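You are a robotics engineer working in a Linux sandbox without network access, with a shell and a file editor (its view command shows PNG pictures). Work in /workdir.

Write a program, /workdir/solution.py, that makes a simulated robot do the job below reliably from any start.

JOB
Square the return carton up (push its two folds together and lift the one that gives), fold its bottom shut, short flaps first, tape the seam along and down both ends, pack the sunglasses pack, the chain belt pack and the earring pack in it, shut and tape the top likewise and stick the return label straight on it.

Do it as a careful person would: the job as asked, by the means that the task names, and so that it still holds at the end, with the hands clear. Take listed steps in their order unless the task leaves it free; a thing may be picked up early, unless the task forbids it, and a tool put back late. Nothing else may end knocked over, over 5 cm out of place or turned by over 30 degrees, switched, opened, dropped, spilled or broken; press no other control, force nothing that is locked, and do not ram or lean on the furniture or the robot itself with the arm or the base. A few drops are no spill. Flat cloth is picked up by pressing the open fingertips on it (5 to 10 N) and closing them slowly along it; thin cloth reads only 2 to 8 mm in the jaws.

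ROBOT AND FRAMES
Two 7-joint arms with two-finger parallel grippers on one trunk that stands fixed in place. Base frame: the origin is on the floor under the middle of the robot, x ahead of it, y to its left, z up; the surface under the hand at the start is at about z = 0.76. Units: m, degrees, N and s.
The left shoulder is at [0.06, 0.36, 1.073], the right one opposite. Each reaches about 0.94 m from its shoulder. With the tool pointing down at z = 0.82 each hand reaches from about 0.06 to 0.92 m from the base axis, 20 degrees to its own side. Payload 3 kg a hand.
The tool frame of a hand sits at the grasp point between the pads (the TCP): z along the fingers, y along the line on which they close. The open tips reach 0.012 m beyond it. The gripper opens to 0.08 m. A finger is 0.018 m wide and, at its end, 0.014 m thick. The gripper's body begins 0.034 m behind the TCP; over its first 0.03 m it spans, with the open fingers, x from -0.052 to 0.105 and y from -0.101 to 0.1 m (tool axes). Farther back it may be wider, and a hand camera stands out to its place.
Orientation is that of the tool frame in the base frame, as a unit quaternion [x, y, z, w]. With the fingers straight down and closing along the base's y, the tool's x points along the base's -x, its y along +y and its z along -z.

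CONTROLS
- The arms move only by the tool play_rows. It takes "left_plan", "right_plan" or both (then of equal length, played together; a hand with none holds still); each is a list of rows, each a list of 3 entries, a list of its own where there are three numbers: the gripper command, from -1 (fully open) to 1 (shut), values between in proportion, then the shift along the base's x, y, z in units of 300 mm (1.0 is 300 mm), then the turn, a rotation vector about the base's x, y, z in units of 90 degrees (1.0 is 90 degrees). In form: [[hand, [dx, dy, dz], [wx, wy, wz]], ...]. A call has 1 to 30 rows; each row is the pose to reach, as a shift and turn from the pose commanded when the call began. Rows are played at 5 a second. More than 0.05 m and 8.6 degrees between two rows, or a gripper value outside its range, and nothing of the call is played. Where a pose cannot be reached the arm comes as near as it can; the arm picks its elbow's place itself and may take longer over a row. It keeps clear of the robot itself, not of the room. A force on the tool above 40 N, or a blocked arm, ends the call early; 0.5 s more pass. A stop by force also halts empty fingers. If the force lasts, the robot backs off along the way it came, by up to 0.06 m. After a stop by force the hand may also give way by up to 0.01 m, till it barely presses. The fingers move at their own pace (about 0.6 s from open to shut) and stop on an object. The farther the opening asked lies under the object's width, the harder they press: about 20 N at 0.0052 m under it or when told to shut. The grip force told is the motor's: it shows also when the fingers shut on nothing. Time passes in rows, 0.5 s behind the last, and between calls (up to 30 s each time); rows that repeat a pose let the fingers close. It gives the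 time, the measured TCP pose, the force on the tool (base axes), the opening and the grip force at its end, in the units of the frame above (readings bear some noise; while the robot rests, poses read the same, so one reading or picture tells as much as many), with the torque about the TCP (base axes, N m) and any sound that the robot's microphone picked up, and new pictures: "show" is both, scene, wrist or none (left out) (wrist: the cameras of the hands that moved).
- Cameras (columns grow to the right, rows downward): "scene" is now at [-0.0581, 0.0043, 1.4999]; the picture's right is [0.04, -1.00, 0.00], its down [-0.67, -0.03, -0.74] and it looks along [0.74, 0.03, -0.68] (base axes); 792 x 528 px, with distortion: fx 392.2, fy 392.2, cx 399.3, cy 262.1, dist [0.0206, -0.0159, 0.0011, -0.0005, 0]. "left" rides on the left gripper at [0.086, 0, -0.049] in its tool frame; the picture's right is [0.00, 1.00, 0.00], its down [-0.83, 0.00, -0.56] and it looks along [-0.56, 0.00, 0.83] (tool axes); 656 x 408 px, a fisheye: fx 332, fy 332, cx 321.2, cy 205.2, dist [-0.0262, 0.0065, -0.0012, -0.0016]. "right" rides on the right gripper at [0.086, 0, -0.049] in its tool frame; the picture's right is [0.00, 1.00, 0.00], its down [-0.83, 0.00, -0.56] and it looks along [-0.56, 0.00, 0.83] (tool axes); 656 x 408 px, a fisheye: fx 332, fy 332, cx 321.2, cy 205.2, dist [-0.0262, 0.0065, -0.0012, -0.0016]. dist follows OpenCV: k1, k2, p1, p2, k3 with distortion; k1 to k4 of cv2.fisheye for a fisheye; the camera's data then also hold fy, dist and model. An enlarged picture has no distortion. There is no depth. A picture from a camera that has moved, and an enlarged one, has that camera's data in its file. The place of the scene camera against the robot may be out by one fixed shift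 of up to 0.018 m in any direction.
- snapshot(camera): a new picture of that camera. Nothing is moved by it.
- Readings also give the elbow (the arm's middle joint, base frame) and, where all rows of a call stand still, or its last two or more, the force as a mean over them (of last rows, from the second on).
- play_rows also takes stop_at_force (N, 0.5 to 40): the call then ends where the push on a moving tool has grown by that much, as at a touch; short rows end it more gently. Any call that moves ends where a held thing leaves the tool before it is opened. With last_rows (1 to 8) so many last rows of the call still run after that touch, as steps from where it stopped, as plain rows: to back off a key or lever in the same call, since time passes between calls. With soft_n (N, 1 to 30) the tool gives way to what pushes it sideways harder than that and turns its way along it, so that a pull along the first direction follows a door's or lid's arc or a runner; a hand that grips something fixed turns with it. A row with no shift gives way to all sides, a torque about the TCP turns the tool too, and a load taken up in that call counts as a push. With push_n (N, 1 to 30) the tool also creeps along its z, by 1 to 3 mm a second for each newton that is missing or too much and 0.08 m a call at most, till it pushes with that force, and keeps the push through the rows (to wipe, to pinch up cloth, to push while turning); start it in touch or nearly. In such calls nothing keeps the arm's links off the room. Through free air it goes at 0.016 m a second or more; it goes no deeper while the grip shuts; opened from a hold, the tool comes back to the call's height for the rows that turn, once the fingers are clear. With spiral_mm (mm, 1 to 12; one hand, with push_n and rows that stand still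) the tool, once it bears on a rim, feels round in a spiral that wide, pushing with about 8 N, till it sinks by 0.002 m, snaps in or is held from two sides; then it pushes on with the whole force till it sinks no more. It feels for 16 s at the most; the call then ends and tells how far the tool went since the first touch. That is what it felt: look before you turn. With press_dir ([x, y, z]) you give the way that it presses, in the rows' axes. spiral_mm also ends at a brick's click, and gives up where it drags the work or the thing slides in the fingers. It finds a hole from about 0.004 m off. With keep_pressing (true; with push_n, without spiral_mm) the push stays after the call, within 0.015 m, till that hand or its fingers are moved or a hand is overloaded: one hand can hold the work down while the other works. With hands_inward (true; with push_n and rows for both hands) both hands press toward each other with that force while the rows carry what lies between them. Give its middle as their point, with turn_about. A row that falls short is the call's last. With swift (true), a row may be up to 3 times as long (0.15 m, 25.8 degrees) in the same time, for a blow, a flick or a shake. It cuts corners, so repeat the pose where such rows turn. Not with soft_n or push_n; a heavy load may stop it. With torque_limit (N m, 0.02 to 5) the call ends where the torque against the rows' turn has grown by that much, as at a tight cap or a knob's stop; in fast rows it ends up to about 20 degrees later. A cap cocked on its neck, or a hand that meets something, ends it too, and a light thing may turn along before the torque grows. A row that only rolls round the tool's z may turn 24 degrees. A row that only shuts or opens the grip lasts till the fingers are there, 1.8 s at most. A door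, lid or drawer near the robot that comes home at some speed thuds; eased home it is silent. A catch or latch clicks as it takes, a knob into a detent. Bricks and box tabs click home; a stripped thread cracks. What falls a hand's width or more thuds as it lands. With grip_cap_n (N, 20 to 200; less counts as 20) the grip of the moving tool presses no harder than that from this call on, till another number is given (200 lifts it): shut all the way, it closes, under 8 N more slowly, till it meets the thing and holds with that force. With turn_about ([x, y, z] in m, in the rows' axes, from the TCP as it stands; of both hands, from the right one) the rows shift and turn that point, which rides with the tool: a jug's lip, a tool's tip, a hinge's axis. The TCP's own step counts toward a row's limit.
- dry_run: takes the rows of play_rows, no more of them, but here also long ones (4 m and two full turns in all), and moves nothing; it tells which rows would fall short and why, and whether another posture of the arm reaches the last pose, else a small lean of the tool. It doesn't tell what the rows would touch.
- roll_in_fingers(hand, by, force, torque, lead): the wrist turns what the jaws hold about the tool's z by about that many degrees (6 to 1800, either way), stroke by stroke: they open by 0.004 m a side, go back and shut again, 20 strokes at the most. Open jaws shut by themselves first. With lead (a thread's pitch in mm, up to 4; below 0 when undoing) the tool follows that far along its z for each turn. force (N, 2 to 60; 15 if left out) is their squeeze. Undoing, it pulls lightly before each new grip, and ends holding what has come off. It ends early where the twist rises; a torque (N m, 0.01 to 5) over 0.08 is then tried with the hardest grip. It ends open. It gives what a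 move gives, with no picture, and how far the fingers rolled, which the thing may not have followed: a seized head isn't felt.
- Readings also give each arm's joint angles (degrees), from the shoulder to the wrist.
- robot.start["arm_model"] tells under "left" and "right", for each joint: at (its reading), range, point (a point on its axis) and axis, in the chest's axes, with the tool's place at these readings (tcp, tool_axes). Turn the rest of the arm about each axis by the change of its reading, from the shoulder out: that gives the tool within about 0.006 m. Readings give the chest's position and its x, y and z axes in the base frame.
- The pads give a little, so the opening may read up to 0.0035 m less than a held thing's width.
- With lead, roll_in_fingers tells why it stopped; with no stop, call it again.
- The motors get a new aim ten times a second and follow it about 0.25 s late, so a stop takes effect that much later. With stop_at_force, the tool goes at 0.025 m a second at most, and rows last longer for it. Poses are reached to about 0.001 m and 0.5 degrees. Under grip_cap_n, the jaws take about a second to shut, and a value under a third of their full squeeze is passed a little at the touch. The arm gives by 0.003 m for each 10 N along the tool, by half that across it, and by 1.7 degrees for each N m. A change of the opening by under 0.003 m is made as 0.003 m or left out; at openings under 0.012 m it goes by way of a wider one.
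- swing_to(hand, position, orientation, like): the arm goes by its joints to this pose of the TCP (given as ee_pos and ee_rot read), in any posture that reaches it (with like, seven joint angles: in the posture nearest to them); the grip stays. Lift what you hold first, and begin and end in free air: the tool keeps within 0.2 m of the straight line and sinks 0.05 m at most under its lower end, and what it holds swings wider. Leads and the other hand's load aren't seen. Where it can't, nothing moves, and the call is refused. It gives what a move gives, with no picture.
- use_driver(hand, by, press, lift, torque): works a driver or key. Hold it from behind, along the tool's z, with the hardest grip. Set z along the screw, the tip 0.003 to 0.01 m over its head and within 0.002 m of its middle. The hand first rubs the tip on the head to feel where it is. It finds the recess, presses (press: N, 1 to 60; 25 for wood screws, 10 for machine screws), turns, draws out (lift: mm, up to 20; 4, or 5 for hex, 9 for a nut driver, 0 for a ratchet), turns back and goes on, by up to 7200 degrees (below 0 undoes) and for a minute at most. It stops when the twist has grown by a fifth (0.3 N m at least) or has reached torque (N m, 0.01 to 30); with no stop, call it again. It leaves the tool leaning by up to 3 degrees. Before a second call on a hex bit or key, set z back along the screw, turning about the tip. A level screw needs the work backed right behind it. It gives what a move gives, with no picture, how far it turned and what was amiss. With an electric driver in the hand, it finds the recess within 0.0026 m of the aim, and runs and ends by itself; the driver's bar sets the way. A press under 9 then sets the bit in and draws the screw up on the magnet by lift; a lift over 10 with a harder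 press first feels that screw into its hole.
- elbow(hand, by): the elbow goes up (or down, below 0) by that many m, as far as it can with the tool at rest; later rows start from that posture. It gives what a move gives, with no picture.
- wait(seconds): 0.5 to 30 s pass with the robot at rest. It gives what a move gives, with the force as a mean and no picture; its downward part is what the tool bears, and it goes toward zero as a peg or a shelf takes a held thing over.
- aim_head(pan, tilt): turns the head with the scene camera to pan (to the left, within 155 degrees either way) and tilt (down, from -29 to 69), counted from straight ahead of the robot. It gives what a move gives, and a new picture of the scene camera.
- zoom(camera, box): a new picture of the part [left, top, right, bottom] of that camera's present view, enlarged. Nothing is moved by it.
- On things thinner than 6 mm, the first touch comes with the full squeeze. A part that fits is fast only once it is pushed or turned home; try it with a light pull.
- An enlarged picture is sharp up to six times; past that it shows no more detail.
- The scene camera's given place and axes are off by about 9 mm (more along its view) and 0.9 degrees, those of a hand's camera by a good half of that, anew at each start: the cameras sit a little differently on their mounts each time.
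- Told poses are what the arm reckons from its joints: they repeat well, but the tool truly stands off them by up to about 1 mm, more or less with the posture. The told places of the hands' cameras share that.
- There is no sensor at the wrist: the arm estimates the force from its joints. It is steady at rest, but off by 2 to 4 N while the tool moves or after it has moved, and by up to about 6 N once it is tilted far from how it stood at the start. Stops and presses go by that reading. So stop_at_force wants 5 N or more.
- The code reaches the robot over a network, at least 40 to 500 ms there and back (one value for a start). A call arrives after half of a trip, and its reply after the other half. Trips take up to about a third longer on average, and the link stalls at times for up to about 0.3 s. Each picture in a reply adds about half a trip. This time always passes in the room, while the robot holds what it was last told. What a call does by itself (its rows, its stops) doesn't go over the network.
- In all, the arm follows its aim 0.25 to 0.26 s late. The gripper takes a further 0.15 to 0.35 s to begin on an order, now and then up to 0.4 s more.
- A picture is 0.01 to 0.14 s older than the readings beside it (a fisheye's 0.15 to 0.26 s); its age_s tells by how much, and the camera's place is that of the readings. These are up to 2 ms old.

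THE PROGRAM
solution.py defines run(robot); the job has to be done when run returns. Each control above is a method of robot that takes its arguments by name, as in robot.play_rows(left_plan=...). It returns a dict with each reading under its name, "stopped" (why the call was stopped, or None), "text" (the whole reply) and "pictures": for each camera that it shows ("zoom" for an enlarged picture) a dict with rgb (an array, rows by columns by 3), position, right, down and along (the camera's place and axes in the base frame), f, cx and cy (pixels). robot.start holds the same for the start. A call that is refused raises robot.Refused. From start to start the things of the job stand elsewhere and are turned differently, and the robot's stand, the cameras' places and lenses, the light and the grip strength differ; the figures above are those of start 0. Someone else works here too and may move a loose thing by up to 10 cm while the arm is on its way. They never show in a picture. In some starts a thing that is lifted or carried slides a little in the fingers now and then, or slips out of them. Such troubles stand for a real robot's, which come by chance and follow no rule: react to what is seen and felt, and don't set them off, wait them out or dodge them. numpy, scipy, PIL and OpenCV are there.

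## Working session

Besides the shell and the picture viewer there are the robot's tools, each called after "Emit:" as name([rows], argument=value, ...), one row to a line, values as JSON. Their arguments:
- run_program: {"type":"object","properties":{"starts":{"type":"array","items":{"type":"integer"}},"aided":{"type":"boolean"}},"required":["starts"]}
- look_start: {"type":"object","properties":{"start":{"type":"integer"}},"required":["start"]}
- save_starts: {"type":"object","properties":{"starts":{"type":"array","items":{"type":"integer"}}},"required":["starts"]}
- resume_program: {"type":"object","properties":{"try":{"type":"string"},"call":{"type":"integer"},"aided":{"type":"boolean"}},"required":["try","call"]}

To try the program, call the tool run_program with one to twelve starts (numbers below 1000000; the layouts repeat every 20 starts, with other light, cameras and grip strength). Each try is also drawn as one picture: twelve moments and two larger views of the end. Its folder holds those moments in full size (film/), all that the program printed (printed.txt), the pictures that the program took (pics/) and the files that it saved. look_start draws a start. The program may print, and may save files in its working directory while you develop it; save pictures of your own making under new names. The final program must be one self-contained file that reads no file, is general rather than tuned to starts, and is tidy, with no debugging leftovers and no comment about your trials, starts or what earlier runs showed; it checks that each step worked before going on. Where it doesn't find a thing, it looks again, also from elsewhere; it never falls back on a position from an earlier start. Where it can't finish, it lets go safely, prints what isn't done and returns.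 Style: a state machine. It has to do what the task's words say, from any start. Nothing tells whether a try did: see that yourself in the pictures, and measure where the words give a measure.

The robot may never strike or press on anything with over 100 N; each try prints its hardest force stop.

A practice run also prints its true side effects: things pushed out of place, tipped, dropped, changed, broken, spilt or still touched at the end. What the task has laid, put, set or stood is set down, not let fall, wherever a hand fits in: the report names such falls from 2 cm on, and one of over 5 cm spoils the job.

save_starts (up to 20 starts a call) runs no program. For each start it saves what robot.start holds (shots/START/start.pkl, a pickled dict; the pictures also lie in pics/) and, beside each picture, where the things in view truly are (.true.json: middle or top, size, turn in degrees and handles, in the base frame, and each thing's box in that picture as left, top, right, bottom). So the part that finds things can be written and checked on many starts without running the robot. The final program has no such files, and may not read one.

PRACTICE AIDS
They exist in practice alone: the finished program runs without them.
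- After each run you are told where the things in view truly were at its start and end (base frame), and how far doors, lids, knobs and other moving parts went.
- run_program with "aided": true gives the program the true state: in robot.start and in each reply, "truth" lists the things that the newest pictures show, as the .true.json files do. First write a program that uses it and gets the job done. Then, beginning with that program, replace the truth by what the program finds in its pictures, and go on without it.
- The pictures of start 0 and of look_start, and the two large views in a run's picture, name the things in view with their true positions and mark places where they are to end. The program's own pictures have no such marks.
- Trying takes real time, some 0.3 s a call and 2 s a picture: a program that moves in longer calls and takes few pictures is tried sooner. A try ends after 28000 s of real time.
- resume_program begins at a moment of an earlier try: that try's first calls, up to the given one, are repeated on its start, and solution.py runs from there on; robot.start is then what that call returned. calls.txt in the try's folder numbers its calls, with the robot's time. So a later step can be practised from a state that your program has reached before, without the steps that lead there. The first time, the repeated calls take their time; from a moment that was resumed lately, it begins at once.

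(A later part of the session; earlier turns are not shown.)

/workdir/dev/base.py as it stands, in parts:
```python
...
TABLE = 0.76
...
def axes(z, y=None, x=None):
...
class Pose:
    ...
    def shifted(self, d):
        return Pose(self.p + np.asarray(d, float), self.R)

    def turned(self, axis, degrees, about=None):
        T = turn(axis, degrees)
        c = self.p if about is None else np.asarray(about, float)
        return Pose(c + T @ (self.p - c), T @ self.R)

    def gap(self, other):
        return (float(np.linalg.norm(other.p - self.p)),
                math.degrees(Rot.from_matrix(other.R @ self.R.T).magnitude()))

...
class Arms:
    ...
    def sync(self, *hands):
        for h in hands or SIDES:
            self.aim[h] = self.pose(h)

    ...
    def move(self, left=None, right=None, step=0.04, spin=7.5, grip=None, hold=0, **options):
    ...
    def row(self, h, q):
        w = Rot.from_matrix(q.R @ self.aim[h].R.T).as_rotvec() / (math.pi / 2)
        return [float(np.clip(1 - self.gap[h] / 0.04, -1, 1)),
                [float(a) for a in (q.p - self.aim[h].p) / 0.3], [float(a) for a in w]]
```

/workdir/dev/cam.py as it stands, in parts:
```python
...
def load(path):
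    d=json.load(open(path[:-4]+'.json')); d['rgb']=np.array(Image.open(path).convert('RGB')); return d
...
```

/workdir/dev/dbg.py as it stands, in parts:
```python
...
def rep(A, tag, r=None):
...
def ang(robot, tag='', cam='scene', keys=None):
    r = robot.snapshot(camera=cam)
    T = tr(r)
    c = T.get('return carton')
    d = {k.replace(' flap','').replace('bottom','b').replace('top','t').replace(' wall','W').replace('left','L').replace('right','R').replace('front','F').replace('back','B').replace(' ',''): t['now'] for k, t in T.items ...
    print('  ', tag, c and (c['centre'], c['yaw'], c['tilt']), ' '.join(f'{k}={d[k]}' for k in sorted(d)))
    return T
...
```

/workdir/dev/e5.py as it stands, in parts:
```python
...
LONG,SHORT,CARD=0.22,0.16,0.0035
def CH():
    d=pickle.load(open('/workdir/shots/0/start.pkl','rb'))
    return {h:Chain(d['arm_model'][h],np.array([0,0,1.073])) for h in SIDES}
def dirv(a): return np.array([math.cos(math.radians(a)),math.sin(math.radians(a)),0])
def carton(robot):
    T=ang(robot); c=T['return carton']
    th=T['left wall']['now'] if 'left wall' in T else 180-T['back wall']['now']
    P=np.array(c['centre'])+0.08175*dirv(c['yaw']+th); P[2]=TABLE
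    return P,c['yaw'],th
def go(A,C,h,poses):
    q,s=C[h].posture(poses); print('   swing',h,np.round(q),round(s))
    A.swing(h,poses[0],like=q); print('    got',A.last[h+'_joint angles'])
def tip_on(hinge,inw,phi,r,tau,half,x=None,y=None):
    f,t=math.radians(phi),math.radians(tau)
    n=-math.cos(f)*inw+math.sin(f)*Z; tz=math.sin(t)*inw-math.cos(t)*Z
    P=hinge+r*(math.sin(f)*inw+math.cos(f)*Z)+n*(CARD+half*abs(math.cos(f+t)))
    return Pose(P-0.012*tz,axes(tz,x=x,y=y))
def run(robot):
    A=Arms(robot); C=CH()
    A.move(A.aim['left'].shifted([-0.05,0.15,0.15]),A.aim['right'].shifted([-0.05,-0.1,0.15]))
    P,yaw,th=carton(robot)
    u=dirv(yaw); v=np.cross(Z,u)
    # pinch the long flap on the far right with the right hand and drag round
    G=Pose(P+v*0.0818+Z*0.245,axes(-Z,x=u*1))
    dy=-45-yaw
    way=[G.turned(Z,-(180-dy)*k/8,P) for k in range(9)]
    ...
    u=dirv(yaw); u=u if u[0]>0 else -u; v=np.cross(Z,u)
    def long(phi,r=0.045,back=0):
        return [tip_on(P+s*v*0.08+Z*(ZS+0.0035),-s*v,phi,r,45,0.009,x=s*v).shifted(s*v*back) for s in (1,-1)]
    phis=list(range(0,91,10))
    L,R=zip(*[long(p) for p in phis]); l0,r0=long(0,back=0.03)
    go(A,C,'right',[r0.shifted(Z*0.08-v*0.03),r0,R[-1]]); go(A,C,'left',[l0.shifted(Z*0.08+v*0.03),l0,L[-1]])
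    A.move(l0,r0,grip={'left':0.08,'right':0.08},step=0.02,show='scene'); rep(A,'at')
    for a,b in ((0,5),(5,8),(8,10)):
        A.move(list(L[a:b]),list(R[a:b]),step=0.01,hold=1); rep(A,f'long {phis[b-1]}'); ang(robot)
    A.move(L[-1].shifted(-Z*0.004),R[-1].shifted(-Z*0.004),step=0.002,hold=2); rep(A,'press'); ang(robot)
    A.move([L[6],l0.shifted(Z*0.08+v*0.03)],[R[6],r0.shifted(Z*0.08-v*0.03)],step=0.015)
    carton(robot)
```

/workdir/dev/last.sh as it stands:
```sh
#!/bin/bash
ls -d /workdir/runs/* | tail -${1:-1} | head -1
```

View /workdir/runs/012_start4/film.png

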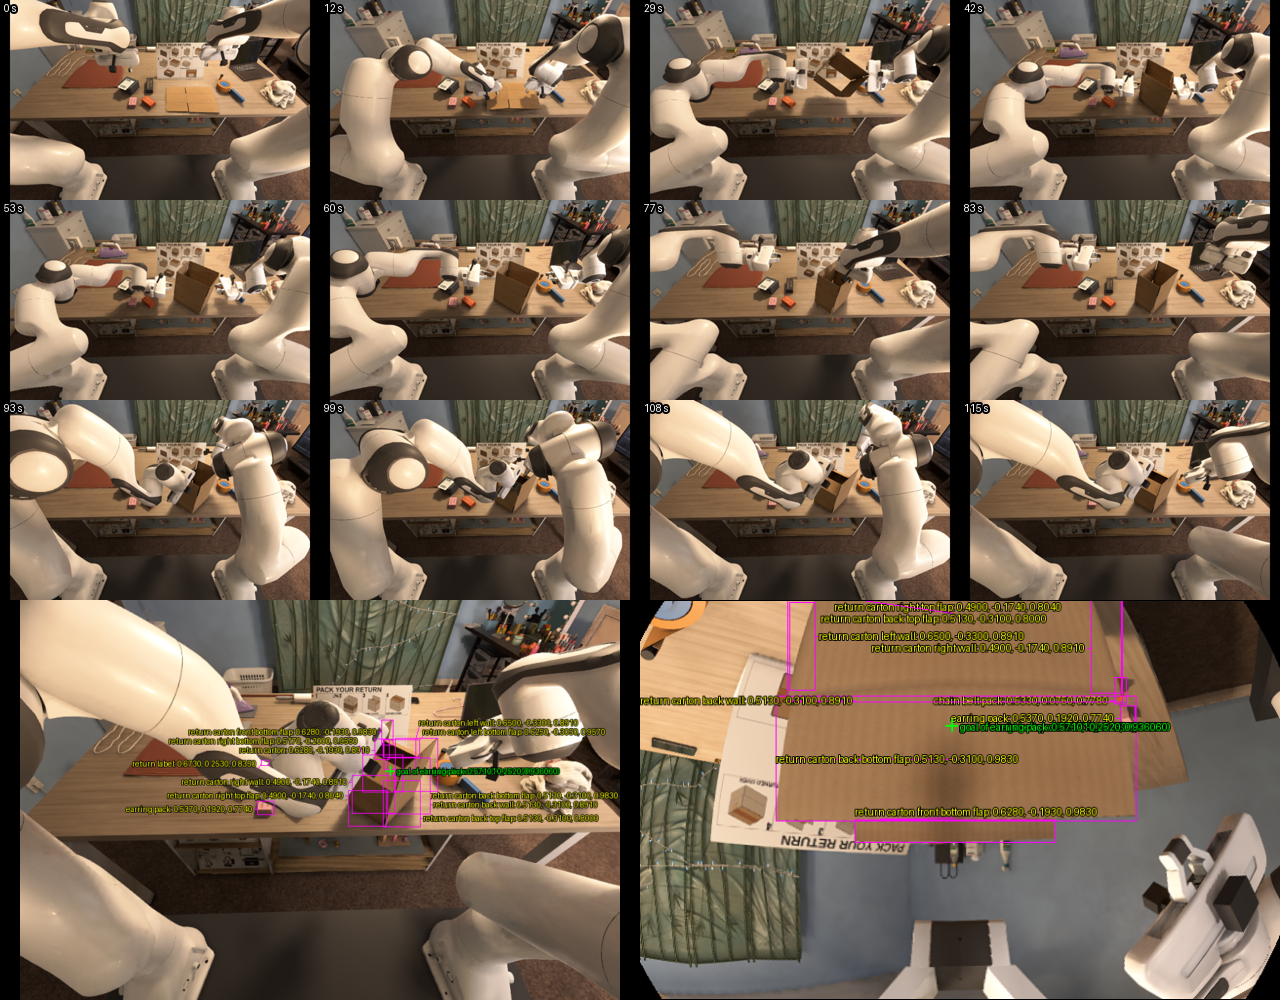

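```bash
cd /workdir; python - <<'E'
s=open('dev/e5.py').read()
a=s.index("def run(robot):")
open('dev/ex.py','w').write(s[:a])
E
cat > dev/e6.py <<'E'
def run(robot):
    A=Arms(robot); C=CH()
    P,yaw,th=carton(robot)
    u=dirv(yaw); u=u if u[0]>0 else -u; v=np.cross(Z,u)
    ZS=0.131+0.0505-0.002
    def long(phi,back=0):
        r=0.06-0.025*max(0,phi-30)/60
        return [tip_on(P+s*v*0.08+Z*(ZS+0.0035),-s*v,phi,r,t,0.007,x=s*v).shifted(s*v*back) for s,t in ((1,10),(-1,45))]
    phis=list(range(0,91,10))
    L,R=zip(*[long(p) for p in phis]); l0,r0=long(0,back=0.03)
    go(A,C,'right',[r0.shifted(Z*0.08-v*0.03),r0,R[-1]]); go(A,C,'left',[l0.shifted(Z*0.08),l0,L[-1]])
    A.move(l0,r0,grip={'left':0.08,'right':0.08},step=0.02,show='scene'); rep(A,'at')
    for a,b in ((0,2),(2,3),(3,4),(4,5),(5,7),(7,10)):
        A.move(list(L[a:b]),list(R[a:b]),step=0.01,hold=1); rep(A,f'long {phis[b-1]}'); ang(robot)
    A.move(L[-1].shifted(-Z*0.004),R[-1].shifted(-Z*0.004),step=0.002,hold=2); rep(A,'press'); ang(robot)
    robot.wait(seconds=20)
    A.move([L[6],l0.shifted(Z*0.08)],[R[6],r0.shifted(Z*0.08-v*0.03)],step=0.015)
    carton(robot)
E
cat > dev/mk.sh <<'E'
#!/bin/bash
cd /workdir; cat dev/base.py dev/chain.py dev/dbg.py dev/ex.py "$@" > solution.py; python -c "import ast;ast.parse(open('solution.py').read())"
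E
chmod +x dev/mk.sh; dev/mk.sh dev/e6.py
```

```text
(no output)
```

Emit:
resume_program(try="runs/012_start4", call=65, aided=true)

```text
start 4: the program crashed; ended at 116 s after 3 calls; force stops 0; side effects: none; picture: runs/013_start4/film.png
truly, at the start (base frame, m): return carton middle [0.576, -0.169, 0.762], turned -93.0 degrees; sunglasses pack middle [0.717, 0.073, 0.78], turned -89.0 degrees; return carton inside top [0.531, -0.167, 0.843], turned -93.0 degrees; chain belt pack middle [0.533, 0.075, 0.778], turned 137.0 degrees; earring pack middle [0.537, 0.192, 0.774], turned -92.0 degrees; return label middle [0.673, 0.253, 0.835], turned -119.0 degrees; return carton back wall middle [0.567, -0.329, 0.771], turned to 178.0 degrees (shut 90.0, open 0.0); return carton back top flap middle [0.659, -0.334, 0.771], turned to 0.0 degrees (shut 90.0, open 0.0); return carton back bottom flap middle [0.476, -0.324, 0.771], turned to 0.0 degrees (shut 90.0, open 0.0); return carton right bottom flap middle [0.478, -0.354, 0.765], turned to -0.0 degrees (shut 90.0, open 0.0); return carton front top flap middle [0.667, -0.174, 0.762], turned to 0.0 degrees (shut 90.0, open 0.0); return carton left wall middle [0.577, -0.139, 0.768], turned to 2.0 degrees (shut 90.0, open 0.0); blue tape gun middle [0.654, -0.563, 0.789], turned 19.0 degrees; return carton front bottom flap middle [0.484, -0.164, 0.762], turned to 0.0 degrees (shut 90.0, open 0.0); return carton left top flap middle [0.664, -0.144, 0.768], turned to 0.0 degrees (shut 90.0, open 0.0); return carton left bottom flap middle [0.49, -0.135, 0.768], turned to 0.0 degrees (shut 90.0, open 0.0)
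truly, at the end (base frame, m): return carton middle [0.627, -0.191, 0.891], turned 134.0 degrees; chain belt pack middle [0.533, 0.075, 0.778], turned 137.0 degrees; earring pack middle [0.537, 0.192, 0.774], turned -92.0 degrees; return label middle [0.673, 0.253, 0.835], turned -119.0 degrees; return carton back bottom flap middle [0.513, -0.31, 0.983], turned to -1.3 degrees (shut 90.0, open 0.0); return carton right bottom flap middle [0.519, -0.196, 0.955], turned to 65.6 degrees (shut 90.0, open 0.0); return carton right wall middle [0.492, -0.17, 0.891], turned to 91.7 degrees (shut 90.0, open 0.0); return carton back wall middle [0.513, -0.309, 0.891], turned to 88.3 degrees (shut 90.0, open 0.0); return carton left bottom flap middle [0.622, -0.305, 0.957], turned to 62.8 degrees (shut 90.0, open 0.0); return carton front bottom flap middle [0.628, -0.19, 0.983], turned to -1.4 degrees (shut 90.0, open 0.0); return carton right top flap middle [0.492, -0.17, 0.804], turned to -0.0 degrees (shut 90.0, open 0.0); return carton left wall middle [0.648, -0.33, 0.891], turned to 91.7 degrees (shut 90.0, open 0.0); return carton back top flap middle [0.513, -0.309, 0.8], turned to -0.0 degrees (shut 90.0, open 0.0); return carton front top flap middle [0.627, -0.192, 0.8], turned to 0.8 degrees (shut 90.0, open 0.0); return carton left top flap middle [0.648, -0.33, 0.804], turned to -0.0 degrees (shut 90.0, open 0.0); blue tape gun middle [0.654, -0.563, 0.789], turned 19.0 degrees
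truly, parts that move: return carton back wall turns from 90 (shut) to 0 (open) degrees: 178 at the start, 85.8 to 178 on the way, 88.3 at the end; return carton back top flap turns from 90 (shut) to 0 (open) degrees: 0 at the start, -0.4 to 0.3 on the way, -0 at the end; return carton back bottom flap turns from 90 (shut) to 0 (open) degrees: 0 at the start, -2.7 to 0.2 on the way, -1.3 at the end; return carton right bottom flap turns from 90 (shut) to 0 (open) degrees: -0 at the start, -0 to 121.6 on the way, 65.6 at the end; return carton front top flap turns from 90 (shut) to 0 (open) degrees: 0 at the start, 0 to 0.8 on the way, 0.8 at the end; return carton left wall turns from 90 (shut) to 0 (open) degrees: 2 at the start, 2 to 94.2 on the way, 91.7 at the end; return carton front bottom flap turns from 90 (shut) to 0 (open) degrees: 0 at the start, -6.7 to 0 on the way, -1.4 at the end; return carton left top flap turns from 90 (shut) to 0 (open) degrees: 0 at the start, 0 to 0 on the way, -0 at the end
    ([0.627, -0.191, 0.891], 134.0, 90) BW=88.3 Bb=-1.3 Bt=-0.0 Fb=-1.4 Ft=0.8 LW=91.7 Lb=62.8 Lt=-0.0 RW=91.7 Rb=65.6 Rt=-0.0
   swing right [-28. -41.  16. 160.  66.  53. -97.] 12
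    got [-24.7, -40.2, 13.4, 159.8, 64.4, 51.1, -95.8]
   swing left [ 38.  51.   3.  38.   8.  91. -97.] -42
Traceback (most recent call last):
  File "solution.py", line 265, in run
    go(A,C,'right',[r0.shifted(Z*0.08-v*0.03),r0,R[-1]]); go(A,C,'left',[l0.shifted(Z*0.08),l0,L[-1]])
                                                          ~~^^^^^^^^^^^^^^^^^^^^^^^^^^^^^^^^^^^^^^^^^^
  File "solution.py", line 249, in go
    A.swing(h,poses[0],like=q); print('    got',A.last[h+'_joint angles'])
    ~~~~~~~^^^^^^^^^^^^^^^^^^^
  File "solution.py", line 87, in swing
    self.last = self.robot.swing_to(hand=h, position=[float(a) for a in pose.p], orientation=pose.quat(), **kw)
                ~~~~~~~~~~~~~~~~~~~^^^^^^^^^^^^^^^^^^^^^^^^^^^^^^^^^^^^^^^^^^^^^^^^^^^^^^^^^^^^^^^^^^^^^^^^^^^^
Refused: it found no way there; nothing moved
```

```bash
cd /workdir; cat > dev/truth.py <<'E'
import json,glob,numpy as np
def things(s):
    T={}
    for f in sorted(glob.glob(f'/workdir/shots/{s}/pics/*.true.json')):
        for t in json.load(open(f))['things']: T.setdefault(t['name'],t)
    return T
E
python - <<'E'
import sys; sys.path.insert(0,'dev')
from truth import *
import math
print(sorted(things(0)))
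for s in range(20):
    T=things(s); c=T['return carton']; a=math.radians(c['yaw']); m=np.array(c['centre'][:2])+0.08*np.array([math.cos(a),math.sin(a)])
    f=lambda n: (f"({T[n]['centre'][0]:.2f},{T[n]['centre'][1]:.2f},{T[n]['yaw']:.0f})" if n in T else '-')
    print(s,f'mid ({m[0]:.2f},{m[1]:.2f},{c["yaw"]:.0f})','sun',f('sunglasses pack'),'belt',f('chain belt pack'),'ear',f('earring pack'),'lab',f('return label'),'gun',f('blue tape gun'),*[n[:6]+f(n) for n in T if not any(k in n for k in('carton','pack','label','gun'))])
E
```

```text
['chain belt pack', 'earring pack', 'return carton', 'return carton back bottom flap', 'return carton back top flap', 'return carton back wall', 'return carton front bottom flap', 'return carton front top flap', 'return carton inside', 'return carton left bottom flap', 'return carton left top flap', 'return carton left wall', 'return carton right bottom flap', 'return label', 'sunglasses pack']
0 mid (0.69,-0.17,-103) sun (0.82,0.09,-98) belt (0.63,0.13,46) ear (0.68,0.28,38) lab (0.79,0.26,-93) gun -
1 mid (0.62,-0.16,-96) sun (0.68,0.11,-74) belt (0.51,0.09,-94) ear (0.58,0.27,-17) lab (0.70,0.25,-89) gun -
2 mid (0.64,-0.20,-99) sun (0.77,0.12,-98) belt (0.53,0.15,-52) ear (0.60,0.27,178) lab (0.74,0.25,-97) gun (0.71,-0.51,10)
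3 mid (0.48,-0.22,-64) sun (0.59,0.14,-82) belt (0.42,0.12,-62) ear (0.44,0.25,60) lab (0.58,0.28,-97) gun - leafle(0.82,-0.15,-90)
4 mid (0.57,-0.25,-93) sun (0.72,0.07,-89) belt (0.53,0.07,137) ear (0.54,0.19,-92) lab (0.67,0.25,-119) gun (0.65,-0.56,19)
5 mid (0.53,-0.20,-77) sun (0.63,0.10,-91) belt (0.46,0.12,66) ear (0.54,0.24,-143) lab (0.64,0.25,-82) gun (0.61,-0.51,7)
6 mid (0.55,-0.28,-75) sun (0.65,0.08,-102) belt (0.49,0.10,-109) ear (0.49,0.23,-125) lab (0.61,0.23,-79) gun - leafle(0.87,-0.20,-90)
7 mid (0.62,-0.22,-69) sun (0.72,0.14,-76) belt (0.49,0.11,39) ear (0.51,0.25,-11) lab (0.69,0.29,-93) gun - leafle(0.92,-0.15,-90)
8 mid (0.51,-0.31,-82) sun (0.64,0.01,-90) belt (0.46,-0.01,67) ear (0.49,0.11,-24) lab (0.65,0.14,-83) gun (0.60,-0.60,9)
9 mid (0.57,-0.22,-69) sun (0.67,0.05,-92) belt (0.48,0.06,174) ear (0.55,0.17,-179) lab (0.65,0.20,-88) gun (0.60,-0.55,12)
10 mid (0.68,-0.21,-68) sun (0.82,0.14,-97) belt (0.65,0.09,60) ear (0.60,0.20,110) lab (0.80,0.27,-94) gun -
11 mid (0.60,-0.27,-86) sun (0.72,-0.01,-103) belt (0.49,-0.01,-3) ear (0.51,0.16,1) lab (0.70,0.18,-90) gun (0.67,-0.61,12)
12 mid (0.68,-0.15,-67) sun (0.73,0.20,-98) belt (0.57,0.14,-29) ear (0.58,0.30,-148) lab (0.71,0.33,-101) gun (0.70,-0.47,7)
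13 mid (0.59,-0.19,-84) sun (0.66,0.13,-66) belt (0.46,0.10,-126) ear (0.45,0.21,-75) lab (0.64,0.27,-80) gun (0.60,-0.52,14) leafle(0.87,-0.15,-90)
14 mid (0.68,-0.15,-82) sun (0.76,0.13,-102) belt (0.53,0.14,172) ear (0.64,0.26,147) lab (0.75,0.26,-96) gun -
15 mid (0.64,-0.18,-97) sun (0.75,0.15,-85) belt (0.57,0.10,-48) ear (0.60,0.27,151) lab (0.72,0.29,-91) gun -
16 mid (0.56,-0.26,-85) sun (0.69,0.04,-74) belt (0.53,0.08,-123) ear (0.55,0.20,-160) lab (0.70,0.20,-96) gun -
17 mid (0.64,-0.28,-114) sun (0.77,-0.01,-78) belt (0.55,0.02,-93) ear (0.61,0.15,40) lab (0.74,0.14,-80) gun -
18 mid (0.60,-0.25,-89) sun (0.68,0.05,-72) belt (0.49,0.10,-54) ear (0.57,0.20,109) lab (0.68,0.23,-77) gun -
19 mid (0.61,-0.31,-74) sun (0.73,-0.00,-84) belt (0.56,-0.01,-91) ear (0.55,0.16,-119) lab (0.70,0.15,-89) gun - leafle(0.92,-0.25,-90)
```

```bash
cd /workdir; cat >> dev/ex.py <<'E'
def frame(robot,near=0):
    P,yaw,th=carton(robot)
    u=dirv(yaw); u=u if u@dirv(near)>0 else -u
    return P,u,np.cross(Z,u)
def drag(A,C,robot,P2,yaw2,zt=0.245,side=-1,near=0):
    P,u,v=frame(robot,near)
    G=Pose(P+side*v*0.0818+Z*zt,axes(-Z,x=u))
    dy=yaw2-math.degrees(math.atan2(u[1],u[0]))
    way=[G.turned(Z,dy*k/8,P).shifted((np.array(P2)-P)*k/8) for k in range(9)]
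    go(A,C,'right',[G.shifted(Z*0.08)]+way[::2])
    A.move(right=G,grip={'right':0.05},step=0.02); A.move(grip={'right':0},hold=4); rep(A,'pinch')
    A.move(right=[w.shifted(Z*0.004) for w in way]+[way[-1]],step=0.02,spin=5,hold=1); rep(A,'turned')
    A.move(grip={'right':0.04},hold=3); A.move(right=[A.aim['right'].shifted([0,-0.0,0.08]),A.aim['right'].shifted([-0.05,-0.2,0.1])])
E
cat > dev/e6.py <<'E'
def run(robot):
    A=Arms(robot); C=CH()
    A.move(left=A.aim['left'].shifted([-0.02,0.25,0.05]))
    drag(A,C,robot,[0.55,-0.16,TABLE],-20)
    P,u,v=frame(robot)
    ZS=0.131+0.0505-0.002
    def long(phi,back=0):
        r=0.06-0.02*max(0,phi-30)/60
        return [tip_on(P+s*v*0.08+Z*(ZS+0.0035),-s*v,phi,r,t,0.007,x=s*v).shifted(s*v*back) for s,t in ((1,40),(-1,40))]
    phis=list(range(0,91,10))
    L,R=zip(*[long(p) for p in phis]); l0,r0=long(0,back=0.03)
    go(A,C,'right',[r0.shifted(Z*0.08-v*0.03),r0,R[-1]]); go(A,C,'left',[l0.shifted(Z*0.08+v*0.03),l0,L[-1]])
    A.move(l0,r0,grip={'left':0.08,'right':0.08},step=0.02,show='scene'); rep(A,'at')
    for a,b in ((0,2),(2,3),(3,4),(4,5),(5,7),(7,10)):
        A.move(list(L[a:b]),list(R[a:b]),step=0.01,hold=1); rep(A,f'long {phis[b-1]}'); ang(robot)
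    A.move(L[-1].shifted(-Z*0.004),R[-1].shifted(-Z*0.004),step=0.002,hold=2); rep(A,'press'); ang(robot)
    robot.wait(seconds=20)
    A.move([L[6],l0.shifted(Z*0.08+v*0.03)],[R[6],r0.shifted(Z*0.08-v*0.03)],step=0.015)
    carton(robot)
E
dev/mk.sh dev/e6.py
```

```text
(no output)
```

Emit:
resume_program(try="runs/012_start4", call=65, aided=true)

```text
start 4: the program ran to its end; ended at 180 s after 29 calls; force stops 6, the hardest at 58 N; side effects: return carton back bottom is still touched; return carton front bottom is still touched; picture: runs/014_start4/film.png
truly, at the start (base frame, m): return carton middle [0.576, -0.169, 0.762], turned -93.0 degrees; sunglasses pack middle [0.717, 0.073, 0.78], turned -89.0 degrees; return carton inside top [0.531, -0.167, 0.843], turned -93.0 degrees; chain belt pack middle [0.533, 0.075, 0.778], turned 137.0 degrees; earring pack middle [0.537, 0.192, 0.774], turned -92.0 degrees; return label middle [0.673, 0.253, 0.835], turned -119.0 degrees; return carton back wall middle [0.567, -0.329, 0.771], turned to 178.0 degrees (shut 90.0, open 0.0); return carton back top flap middle [0.659, -0.334, 0.771], turned to 0.0 degrees (shut 90.0, open 0.0); return carton back bottom flap middle [0.476, -0.324, 0.771], turned to 0.0 degrees (shut 90.0, open 0.0); return carton right bottom flap middle [0.478, -0.354, 0.765], turned to -0.0 degrees (shut 90.0, open 0.0); return carton front top flap middle [0.667, -0.174, 0.762], turned to 0.0 degrees (shut 90.0, open 0.0); return carton left wall middle [0.577, -0.139, 0.768], turned to 2.0 degrees (shut 90.0, open 0.0); blue tape gun middle [0.654, -0.563, 0.789], turned 19.0 degrees; return carton front bottom flap middle [0.484, -0.164, 0.762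], turned to 0.0 degrees (shut 90.0, open 0.0); return carton left top flap middle [0.664, -0.144, 0.768], turned to 0.0 degrees (shut 90.0, open 0.0); return carton left bottom flap middle [0.49, -0.135, 0.768], turned to 0.0 degrees (shut 90.0, open 0.0)
truly, at the end (base frame, m): return carton middle [0.584, -0.077, 0.891], turned 160.0 degrees; sunglasses pack middle [0.717, 0.073, 0.78], turned -89.0 degrees; return carton inside top [0.557, -0.154, 0.936], turned 160.0 degrees; chain belt pack middle [0.533, 0.075, 0.778], turned 137.0 degrees; earring pack middle [0.537, 0.192, 0.774], turned -92.0 degrees; return label middle [0.673, 0.253, 0.835], turned -119.0 degrees; return carton back bottom flap middle [0.53, -0.227, 0.983], turned to 5.3 degrees (shut 90.0, open 0.0); return carton front bottom flap middle [0.583, -0.08, 0.983], turned to 5.4 degrees (shut 90.0, open 0.0); return carton back wall middle [0.529, -0.231, 0.891], turned to 90.0 degrees (shut 90.0, open 0.0); return carton left bottom flap middle [0.628, -0.179, 0.957], turned to 62.9 degrees (shut 90.0, open 0.0); return carton right bottom flap middle [0.486, -0.129, 0.955], turned to 65.5 degrees (shut 90.0, open 0.0); return carton left wall middle [0.662, -0.192, 0.891], turned to 90.0 degrees (shut 90.0, open 0.0); return carton right wall middle [0.451, -0.116, 0.891], turned to 90.0 degrees (shut 90.0, open 0.0); return carton back top flap middle [0.529, -0.231, 0.8], turned to -0.4 degrees (shut 90.0, open 0.0); return carton front top flap middle [0.584, -0.078, 0.8], turned to 1.6 degrees (shut 90.0, open 0.0); return carton left top flap middle [0.662, -0.192, 0.804], turned to -0.0 degrees (shut 90.0, open 0.0)
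truly, parts that move: return carton back wall turns from 90 (shut) to 0 (open) degrees: 178 at the start, 88.3 to 178 on the way, 90 at the end; return carton back top flap turns from 90 (shut) to 0 (open) degrees: 0 at the start, -0.6 to 0.1 on the way, -0.4 at the end; return carton back bottom flap turns from 90 (shut) to 0 (open) degrees: 0 at the start, -1.3 to 5.9 on the way, 5.3 at the end; return carton right bottom flap turns from 90 (shut) to 0 (open) degrees: -0 at the start, -0 to 65.6 on the way, 65.5 at the end; return carton front top flap turns from 90 (shut) to 0 (open) degrees: 0 at the start, 0 to 2.8 on the way, 1.6 at the end; return carton left wall turns from 90 (shut) to 0 (open) degrees: 2 at the start, 2 to 91.7 on the way, 90 at the end; return carton front bottom flap turns from 90 (shut) to 0 (open) degrees: 0 at the start, -1.4 to 5.7 on the way, 5.4 at the end; return carton left top flap turns from 90 (shut) to 0 (open) degrees: 0 at the start, 0 to 0 on the way, -0 at the end
.6] o0.0800
    ([0.581, -0.084, 0.891], 160.0, 90) BW=90.2 Bb=5.7 Bt=0.1 Fb=5.4 Ft=1.4 LW=89.8 Lb=62.9 Lt=-0.0 RW=89.8 Rb=65.5
long 20 t=143.0 rt=35 | l [0.593 -0.076 1.014] F[12.5 32.5 2.7] o0.0796 | r [0.530 -0.247 1.014] F[-14.4 -34.0 3.3] o0.0800
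    ([0.582, -0.082, 0.891], 160.0, 90) BW=90.1 Bb=5.9 Bt=-0.4 Fb=5.7 Ft=2.8 LW=89.9 Lb=63.1 Lt=-0.0 RW=89.9 Rb=65.5
long 30 t=144.9 rt=39 | l [0.593 -0.075 1.012] F[2.5 4.6 0.3] o0.0796 | r [0.530 -0.248 1.013] F[-3.5 -4.7 1.3] o0.0800 STOP stopped in row 2 (right hand): the force on the tool passed its limit at 44 N (the readings are from after the stop); the commanded pose is now the measured one
    ([0.582, -0.083, 0.891], 160.0, 90) BW=90.2 Bb=5.6 Bt=-0.5 Fb=5.2 Ft=1.8 LW=89.8 Lb=62.9 Lt=-0.0 RW=89.8 Rb=65.5
long 40 t=147.2 rt=43 | l [0.597 -0.075 1.009] F[0.5 4.8 1.1] o0.0796 | r [0.533 -0.248 1.009] F[-3.0 -3.9 1.5] o0.0800 STOP stopped in row 4 (right hand): the force on the tool passed its limit at 50 N (the readings are from after the stop); the commanded pose is now the measured one
    ([0.583, -0.081, 0.891], 160.0, 90) BW=90.2 Bb=5.6 Bt=-0.1 Fb=5.2 Ft=1.3 LW=89.8 Lb=62.9 Lt=-0.0 RW=89.8 Rb=65.5
long 60 t=149.5 rt=47 | l [0.601 -0.073 1.004] F[1.3 5.5 1.0] o0.0796 | r [0.534 -0.246 1.002] F[-1.0 -5.2 -0.3] o0.0800 STOP stopped in row 4 (left hand): the force on the tool passed its limit at 48 N (the readings are from after the stop); the commanded pose is now the measured one
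    ([0.583, -0.079, 0.891], 160.0, 90) BW=90.2 Bb=5.6 Bt=-0.6 Fb=5.2 Ft=1.8 LW=89.8 Lb=62.9 Lt=-0.0 RW=89.8 Rb=65.5
long 90 t=151.8 rt=51 | l [0.603 -0.073 0.995] F[2.1 7.4 -0.1] o0.0796 | r [0.535 -0.247 0.994] F[-4.1 -6.4 1.2] o0.0800 STOP stopped in row 4 (left hand): the force on the tool passed its limit at 50 N (the readings are from after the stop); the commanded pose is now the measured one
    ([0.583, -0.078, 0.891], 160.0, 90) BW=90.1 Bb=5.4 Bt=-0.5 Fb=5.4 Ft=1.7 LW=89.9 Lb=62.9 Lt=-0.0 RW=89.9 Rb=65.5
press t=156.1 rt=58 | l [0.604 -0.071 0.984] F[1.4 5.0 0.3] o0.0796 | r [0.535 -0.247 0.983] F[-3.6 -6.7 1.3] o0.0800 STOP stopped in row 14 (right hand): the force on the tool passed its limit at 42 N (the readings are from after the stop); the commanded pose is now the measured one
    ([0.584, -0.077, 0.891], 160.0, 90) BW=90.1 Bb=5.4 Bt=-0.2 Fb=5.3 Ft=1.7 LW=89.9 Lb=62.9 Lt=-0.0 RW=89.9 Rb=65.5
    ([0.584, -0.077, 0.891], 160.0, 90) BW=90.0 Bb=5.3 Bt=-0.4 Fb=5.4 Ft=1.6 LW=90.0 Lb=62.9 Lt=-0.0 RW=90.0 Rb=65.5
```

```bash
cd /workdir
sed -n 64,78p runs/014_start4/calls.txt
cat > dev/e7.py <<'E'
def run(robot):
    A=Arms(robot); C=CH()
    P,u,v=frame(robot)
    ZS=0.131+0.0505-0.002
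    t=math.radians(20); tz=-v*math.sin(t)-Z*math.cos(t)
    def holdp(h): return Pose(P-v*0.0+Z*(ZS+CARD+0.003+h)-0.012*tz,axes(tz,x=-v))
    go(A,C,'left',[holdp(0.12),holdp(0)])
    A.move(left=holdp(0.05),grip={'left':0.08},step=0.02,hold=2); rep(A,'over')
    for h in (0.02,0.0,-0.005):
        A.move(left=holdp(h),step=0.01,hold=1); rep(A,f'h {h}'); ang(robot)
    robot.wait(seconds=30)
    A.move(left=holdp(0.05),step=0.02,hold=2); ang(robot,'after hold')
    for k in range(3):
        A.move(left=[holdp(0.0),holdp(-0.005),holdp(0.05)],step=0.02,hold=2)
    ang(robot,'after repeats')
    A.move(left=holdp(-0.002),step=0.015,hold=1); rep(A,'hold'); ang(robot)
    def long(s,phi,t,r=0.05,back=0):
        return tip_on(P+s*v*0.08+Z*(ZS+0.0035),-s*v,phi,r,t,0.007,x=s*v-Z).shifted(s*v*back)
    r0=long(-1,0,70,back=0.03)
    go(A,C,'right',[r0.shifted(Z*0.05-v*0.05),r0,long(-1,60,70)])
    A.move(right=r0,grip={'right':0.08},step=0.02,show='scene'); rep(A,'at')
    for phi in (0,15,30,45,55,62):
        A.move(right=long(-1,phi,70),step=0.008,hold=1); rep(A,f'long {phi}'); ang(robot)
    A.move(right=long(-1,15,70),step=0.01,hold=1); ang(robot,'released')
    A.move(left=[holdp(0.1),long(1,0,40,0.06,0.03).shifted(Z*0.08)],step=0.02,hold=1); ang(robot,'hand out')
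    for phi in (45,55,70):
        ok=A.move(right=long(-1,phi,70),step=0.008,hold=1); rep(A,f'long {phi}'); ang(robot)
E
dev/mk.sh dev/e7.py
```

```text
64 107.4 s play_rows
65 107.8 s snapshot
66 110.5 s play_rows
67 110.9 s snapshot
68 118.0 s swing_to
69 119.8 s play_rows
70 122.3 s play_rows
71 125.4 s play_rows
72 127.6 s play_rows
73 130.1 s play_rows
74 130.5 s snapshot
75 133.4 s swing_to
76 136.6 s swing_to
77 138.5 s play_rows
78 140.8 s play_rows
```

Emit:
resume_program(try="runs/014_start4", call=74, aided=true)

```text
start 4: the program ran to its end; ended at 227 s after 43 calls; force stops 0; side effects: none; picture: runs/015_start4/film.png
truly, at the start (base frame, m): return carton middle [0.576, -0.169, 0.762], turned -93.0 degrees; sunglasses pack middle [0.717, 0.073, 0.78], turned -89.0 degrees; return carton inside top [0.531, -0.167, 0.843], turned -93.0 degrees; chain belt pack middle [0.533, 0.075, 0.778], turned 137.0 degrees; earring pack middle [0.537, 0.192, 0.774], turned -92.0 degrees; return label middle [0.673, 0.253, 0.835], turned -119.0 degrees; return carton back wall middle [0.567, -0.329, 0.771], turned to 178.0 degrees (shut 90.0, open 0.0); return carton back top flap middle [0.659, -0.334, 0.771], turned to 0.0 degrees (shut 90.0, open 0.0); return carton back bottom flap middle [0.476, -0.324, 0.771], turned to 0.0 degrees (shut 90.0, open 0.0); return carton right bottom flap middle [0.478, -0.354, 0.765], turned to -0.0 degrees (shut 90.0, open 0.0); return carton front top flap middle [0.667, -0.174, 0.762], turned to 0.0 degrees (shut 90.0, open 0.0); return carton left wall middle [0.577, -0.139, 0.768], turned to 2.0 degrees (shut 90.0, open 0.0); blue tape gun middle [0.654, -0.563, 0.789], turned 19.0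 degrees; return carton front bottom flap middle [0.484, -0.164, 0.762], turned to 0.0 degrees (shut 90.0, open 0.0); return carton left top flap middle [0.664, -0.144, 0.768], turned to 0.0 degrees (shut 90.0, open 0.0); return carton left bottom flap middle [0.49, -0.135, 0.768], turned to 0.0 degrees (shut 90.0, open 0.0)
truly, at the end (base frame, m): return carton middle [0.63, -0.049, 0.891], turned 160.0 degrees; sunglasses pack middle [0.717, 0.073, 0.78], turned -89.0 degrees; return carton inside top [0.602, -0.126, 0.936], turned 160.0 degrees; chain belt pack middle [0.533, 0.075, 0.778], turned 137.0 degrees; earring pack middle [0.537, 0.192, 0.774], turned -92.0 degrees; return label middle [0.673, 0.253, 0.835], turned -119.0 degrees; return carton back bottom flap middle [0.568, -0.2, 0.983], turned to 1.0 degrees (shut 90.0, open 0.0); return carton back wall middle [0.568, -0.201, 0.891], turned to 92.3 degrees (shut 90.0, open 0.0); return carton right bottom flap middle [0.529, -0.101, 0.954], turned to 67.4 degrees (shut 90.0, open 0.0); return carton front bottom flap middle [0.63, -0.049, 0.983], turned to -1.3 degrees (shut 90.0, open 0.0); return carton left bottom flap middle [0.67, -0.15, 0.957], turned to 62.7 degrees (shut 90.0, open 0.0); return carton right wall middle [0.494, -0.087, 0.891], turned to 87.7 degrees (shut 90.0, open 0.0); return carton back top flap middle [0.568, -0.2, 0.8], turned to 0.7 degrees (shut 90.0, open 0.0); return carton left wall middle [0.704, -0.164, 0.891], turned to 87.7 degrees (shut 90.0, open 0.0); return carton right top flap middle [0.494, -0.087, 0.804], turned to -0.0 degrees (shut 90.0, open 0.0); return carton front top flap middle [0.629, -0.05, 0.8], turned to 1.0 degrees (shut 90.0, open 0.0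)
truly, parts that move: return carton back wall turns from 90 (shut) to 0 (open) degrees: 178 at the start, 88.3 to 178 on the way, 92.3 at the end; return carton back top flap turns from 90 (shut) to 0 (open) degrees: 0 at the start, 0 to 0.9 on the way, 0.7 at the end; return carton back bottom flap turns from 90 (shut) to 0 (open) degrees: 0 at the start, -1.3 to 10.4 on the way, 1 at the end; return carton right bottom flap turns from 90 (shut) to 0 (open) degrees: -0 at the start, -0 to 99.1 on the way, 67.4 at the end; return carton front top flap turns from 90 (shut) to 0 (open) degrees: 0 at the start, 0 to 10.8 on the way, 1 at the end; return carton left wall turns from 90 (shut) to 0 (open) degrees: 2 at the start, 2 to 91.7 on the way, 87.7 at the end; return carton front bottom flap turns from 90 (shut) to 0 (open) degrees: 0 at the start, -1.5 to 0 on the way, -1.3 at the end; return carton left top flap turns from 90 (shut) to 0 (open) degrees: 0 at the start, 0 to 0 on the way, -0 at the end
 l [0.558 -0.160 0.957] F[-1.5 0.1 4.8] o0.0789 | r [0.513 -0.283 0.997] F[-1.1 -0.9 1.5] o0.0800
long 0 t=197.8 rt=94 | l [0.558 -0.160 0.957] F[-0.7 1.4 4.2] o0.0789 | r [0.524 -0.255 0.997] F[-1.9 -2.0 1.9] o0.0800
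    ([0.61, -0.098, 0.891], 158.0, 90) BW=92.4 Bb=2.5 Bt=0.9 Fb=-1.5 Ft=1.4 LW=87.6 Lb=69.8 RW=87.6 Rb=87.9 Rt=-0.0
long 15 t=199.9 rt=97 | l [0.558 -0.159 0.956] F[0.1 3.1 3.0] o0.0793 | r [0.528 -0.241 0.996] F[-3.9 -4.0 1.1] o0.0800
    ([0.612, -0.091, 0.891], 160.0, 89) BW=92.2 Bb=8.1 Bt=0.8 Fb=-1.4 Ft=2.6 LW=87.8 Lb=69.3 RW=87.8 Rb=89.2 Rt=-0.0
long 30 t=202.1 rt=102 | l [0.558 -0.159 0.957] F[-0.3 4.6 4.3] o0.0792 | r [0.532 -0.231 0.993] F[-2.7 -5.3 3.9] o0.0800
    ([0.615, -0.084, 0.891], 160.0, 88) BW=91.7 Bb=10.0 Bt=0.8 Fb=-1.4 Ft=4.9 LW=88.3 Lb=70.2 RW=88.3 Rb=91.0 Rt=-0.0
long 45 t=204.3 rt=105 | l [0.559 -0.158 0.957] F[0.2 4.7 3.8] o0.0792 | r [0.536 -0.222 0.987] F[-2.2 -5.5 2.4] o0.0800
    ([0.618, -0.076, 0.89], 160.0, 86) BW=91.1 Bb=10.4 Bt=0.8 Fb=-1.4 Ft=7.9 LW=88.9 Lb=71.6 RW=88.9 Rb=94.4 Rt=-0.0
long 55 t=206.3 rt=109 | l [0.559 -0.158 0.957] F[0.3 5.1 4.0] o0.0790 | r [0.537 -0.216 0.982] F[-4.3 -5.8 2.0] o0.0800
    ([0.62, -0.07, 0.889], 160.0, 85) BW=90.7 Bb=9.4 Bt=0.8 Fb=-1.3 Ft=9.8 LW=89.3 Lb=72.7 Lt=-0.0 RW=89.3 Rb=97.2 Rt=-0.0
long 62 t=208.3 rt=113 | l [0.559 -0.158 0.957] F[0.5 5.5 4.3] o0.0790 | r [0.538 -0.214 0.978] F[-4.2 -7.0 2.0] o0.0800
    ([0.622, -0.066, 0.888], 160.0, 84) BW=90.5 Bb=8.6 Bt=0.8 Fb=-1.3 Ft=10.8 LW=89.5 Lb=73.4 RW=89.5 Rb=99.1 Rt=-0.0
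   released ([0.624, -0.062, 0.891], 161.0, 90) BW=92.4 Bb=1.4 Bt=0.8 Fb=-1.3 Ft=1.0 LW=87.6 Lb=62.8 RW=87.6 Rb=88.4 Rt=-0.0
   hand out ([0.624, -0.062, 0.891], 161.0, 90) BW=92.3 Bb=1.0 Bt=0.8 Fb=-1.3 LW=87.7 Lb=62.8 Lt=-0.0 RW=87.7 Rb=75.9 Rt=-0.0
long 45 t=222.0 rt=126 | l [0.600 -0.044 1.093] F[0.9 0.7 1.5] o0.0796 | r [0.536 -0.221 0.987] F[-1.2 -2.2 1.7] o0.0800
    ([0.625, -0.062, 0.891], 160.0, 90) BW=92.3 Bb=0.9 Bt=0.8 Fb=-1.3 LW=87.7 Lb=62.8 Lt=-0.0 RW=87.7 Rb=70.1 Rt=-0.0
long 55 t=224.0 rt=128 | l [0.600 -0.045 1.093] F[0.8 0.4 1.5] o0.0796 | r [0.538 -0.215 0.982] F[-2.2 -0.5 1.1] o0.0800
    ([0.627, -0.057, 0.891], 160.0, 90) BW=92.2 Bb=1.0 Bt=0.7 Fb=-1.3 LW=87.8 Lb=62.8 Lt=-0.0 RW=87.8 Rb=67.5 Rt=-0.0
long 70 t=226.2 rt=132 | l [0.600 -0.045 1.093] F[0.8 0.5 1.4] o0.0796 | r [0.541 -0.208 0.972] F[-1.0 -2.2 1.9] o0.0800
    ([0.629, -0.051, 0.891], 160.0, 89) BW=92.2 Bb=1.0 Bt=0.7 Fb=-1.3 LW=87.8 Lb=62.7 Lt=-0.0 RW=87.8 Rb=67.4 Rt=-0.0
```

```bash
cd /workdir; cat $(dev/last.sh)/printed.txt | cut -c1-190 | head -24
```

```text
    ([0.588, -0.088, 0.891], 160.0, 90) BW=92.7 Bb=-0.3 Bt=0.1 Fb=-1.4 LW=87.3 Lb=62.7 RW=87.3 Rb=65.5 Rt=-0.0
   swing left [ 61.  29. -24.  83.  33.  67.  98.] 20
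    got [61.2, 29.0, -24.9, 82.2, 33.3, 67.7, 97.7]
over t=139.1 rt=29 | l [0.558 -0.159 1.008] F[-1.1 0.3 0.6] o0.0796 | r [0.471 -0.437 1.106] F[-1.2 0.9 1.0] o0.0404
h 0.02 t=140.8 rt=31 | l [0.557 -0.160 0.978] F[0.6 -0.5 3.0] o0.0796 | r [0.471 -0.437 1.106] F[-1.3 0.8 1.0] o0.0404
    ([0.59, -0.088, 0.891], 159.0, 90) BW=92.7 Bb=-0.5 Bt=0.1 Fb=-1.4 Ft=1.2 LW=87.3 Lb=72.9 RW=87.3 Rb=71.7 Rt=-0.0
h 0.0 t=143.0 rt=34 | l [0.558 -0.160 0.958] F[1.2 2.0 0.1] o0.0794 | r [0.471 -0.437 1.106] F[-1.2 0.9 1.0] o0.0404
    ([0.59, -0.089, 0.891], 159.0, 90) BW=92.4 Bb=-0.6 Bt=0.5 Fb=-1.4 Ft=0.8 LW=87.6 Lb=87.2 RW=87.6 Rb=86.9 Rt=-0.0
h -0.005 t=145.0 rt=36 | l [0.558 -0.160 0.953] F[1.0 1.0 1.8] o0.0790 | r [0.471 -0.437 1.106] F[-0.9 0.6 0.4] o0.0404
    ([0.59, -0.089, 0.891], 159.0, 90) BW=92.4 Bb=-0.6 Bt=0.5 Fb=-1.4 Ft=0.8 LW=87.6 Lb=91.1 RW=87.6 Rb=91.0 Rt=-0.0
   after hold ([0.589, -0.088, 0.891], 159.0, 90) BW=92.4 Bb=-0.6 Bt=0.5 Fb=-1.4 Ft=0.8 LW=87.6 Lb=62.8 RW=87.6 Rb=65.6 Rt=-0.0
   after repeats ([0.607, -0.096, 0.891], 159.0, 90) BW=92.4 Bb=-1.0 Bt=0.7 Fb=-1.5 Ft=1.4 LW=87.6 Lb=62.8 RW=87.6 Rb=65.6 Rt=-0.0
hold t=190.2 rt=83 | l [0.558 -0.160 0.958] F[-2.3 1.2 6.6] o0.0785 | r [0.471 -0.436 1.106] F[-0.5 1.3 1.0] o0.0404
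    ([0.609, -0.098, 0.891], 158.0, 90) BW=92.4 Bb=-1.0 Bt=0.9 Fb=-1.5 Ft=1.1 LW=87.6 Lb=68.7 RW=87.6 Rb=86.3 Rt=-0.0
   swing right [ -16.  -12.   -3.  149.   76.   75. -135.] 24
    got [-14.8, -12.5, -4.2, 149.0, 75.8, 74.0, -134.3]
at t=195.6 rt=91 | l [0.558 -0.160 0.957] F[-1.5 0.1 4.8] o0.0789 | r [0.513 -0.283 0.997] F[-1.1 -0.9 1.5] o0.0800
long 0 t=197.8 rt=94 | l [0.558 -0.160 0.957] F[-0.7 1.4 4.2] o0.0789 | r [0.524 -0.255 0.997] F[-1.9 -2.0 1.9] o0.0800
    ([0.61, -0.098, 0.891], 158.0, 90) BW=92.4 Bb=2.5 Bt=0.9 Fb=-1.5 Ft=1.4 LW=87.6 Lb=69.8 RW=87.6 Rb=87.9 Rt=-0.0
long 15 t=199.9 rt=97 | l [0.558 -0.159 0.956] F[0.1 3.1 3.0] o0.0793 | r [0.528 -0.241 0.996] F[-3.9 -4.0 1.1] o0.0800
    ([0.612, -0.091, 0.891], 160.0, 89) BW=92.2 Bb=8.1 Bt=0.8 Fb=-1.4 Ft=2.6 LW=87.8 Lb=69.3 RW=87.8 Rb=89.2 Rt=-0.0
long 30 t=202.1 rt=102 | l [0.558 -0.159 0.957] F[-0.3 4.6 4.3] o0.0792 | r [0.532 -0.231 0.993] F[-2.7 -5.3 3.9] o0.0800
    ([0.615, -0.084, 0.891], 160.0, 88) BW=91.7 Bb=10.0 Bt=0.8 Fb=-1.4 Ft=4.9 LW=88.3 Lb=70.2 RW=88.3 Rb=91.0 Rt=-0.0
long 45 t=204.3 rt=105 | l [0.559 -0.158 0.957] F[0.2 4.7 3.8] o0.0792 | r [0.536 -0.222 0.987] F[-2.2 -5.5 2.4] o0.0800
```

```bash
cd /workdir
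cat >> dev/ex.py <<'E'
def tip_on(hinge,inw,phi,r,tau,half,x=None,y=None):
    f,t=math.radians(phi),math.radians(tau)
    n=-math.cos(f)*inw+math.sin(f)*Z; er=math.sin(f)*inw+math.cos(f)*Z
    tz=math.sin(t)*inw-math.cos(t)*Z; e=math.cos(t)*inw+math.sin(t)*Z
    s=1 if phi+tau<90 else -1
    return Pose(hinge+(r+s*half)*er+CARD*n-s*half*e-0.012*tz,axes(tz,x=x,y=y))
def glide(A,h,poses,gaps,**kw):
    rows=[]
    for p,g in zip(poses,gaps):
        A.gap[h]=g; rows.append(A.row(h,p))
    A.last=A.robot.play_rows(**{h+'_plan':rows},**kw)
    if A.last['stopped']: A.sync(h)
    else: A.aim[h]=poses[-1]
E
cat > dev/e8.py <<'E'
def run(robot):
    A=Arms(robot); C=CH()
    P,u,v=frame(robot)
    ZS=0.131+0.0505-0.002
    t=math.radians(20); tz=v*math.sin(t)-Z*math.cos(t)
    def holdp(h): return Pose(P+Z*(ZS+CARD+0.003+h)-0.012*tz,axes(tz,x=v))
    def long(s,phi,t,r=0.055,back=0):
        return tip_on(P+s*v*0.08+Z*(ZS+0.0035),-s*v,phi,r,t,0.008,x=s*v-Z).shifted(s*v*back)
    go(A,C,'right',[holdp(0.14),holdp(0)])
    l0=long(1,0,70,back=0.03)
    go(A,C,'left',[l0.shifted(Z*0.05+v*0.05),l0,long(1,60,70),long(1,90,45)])
    A.move(l0,holdp(0.045),grip={'right':0.08,'left':0.08},step=0.02,hold=1); rep(A,'over')
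    ph=np.radians(np.r_[np.linspace(62,102,8),102])
    glide(A,'right',[holdp(0.078*math.cos(f)) for f in ph],[min(0.08,2*(0.11-0.076*math.sin(f))) for f in ph]); rep(A,'hold'); ang(robot)
    for a in ((0,10,20),(30,40),(50,58)):
        A.move(left=[long(1,p,70) for p in a],step=0.008,hold=1); rep(A,f'long {a}'); ang(robot)
    r0=long(-1,0,45,back=0.03)
    A.move(right=[holdp(0.0),holdp(0.03).shifted(-v*0.01),holdp(0.11).shifted(-v*0.03)],step=0.015); rep(A,'out'); ang(robot)
    go(A,C,'right',[r0.shifted(Z*0.08-v*0.03),r0,long(-1,90,45)])
    A.move(right=r0,step=0.02,grip={'right':0.08}); ang(robot)
    A.move([long(1,p,t) for p,t in ((58,70),(62,66),(66,62),(70,58),(74,55))],[long(-1,p,45) for p in (0,10,20,30,40)],step=0.01,hold=1); rep(A,'both'); ang(robot)
    A.move([long(1,p,t) for p,t in ((78,55),(82,55),(86,55),(90,55),(93,55))],[long(-1,p,t) for p,t in ((50,45),(60,48),(70,52),(80,55),(93,55))],step=0.01,hold=1); rep(A,'both'); ang(robot)
    A.move(*[[long(s,p,55) for p in (80,70,60,50,40)]+[long(s,40,55).shifted(Z*0.05+s*v*0.1)] for s in (1,-1)],step=0.012)
    P,u,v=frame(robot)
    t=math.radians(35); tz=u*math.sin(t)-Z*math.cos(t)
    def strad(h): return Pose(P-u*0.05+Z*(ZS+2*CARD+0.005+h)-0.012*tz,axes(tz,x=u))
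    go(A,C,'left',[strad(0.1),strad(0)])
    A.move(left=strad(0.05),step=0.02)
    ph=np.radians(np.r_[np.linspace(45,93,10),93,93])
    glide(A,'left',[strad(0.056*math.cos(f)) for f in ph],[min(0.08,2*(0.08-0.056*math.sin(f))) for f in ph],show='scene'); rep(A,'straddle'); ang(robot)
E
dev/mk.sh dev/e8.py
```

```text
(no output)
```

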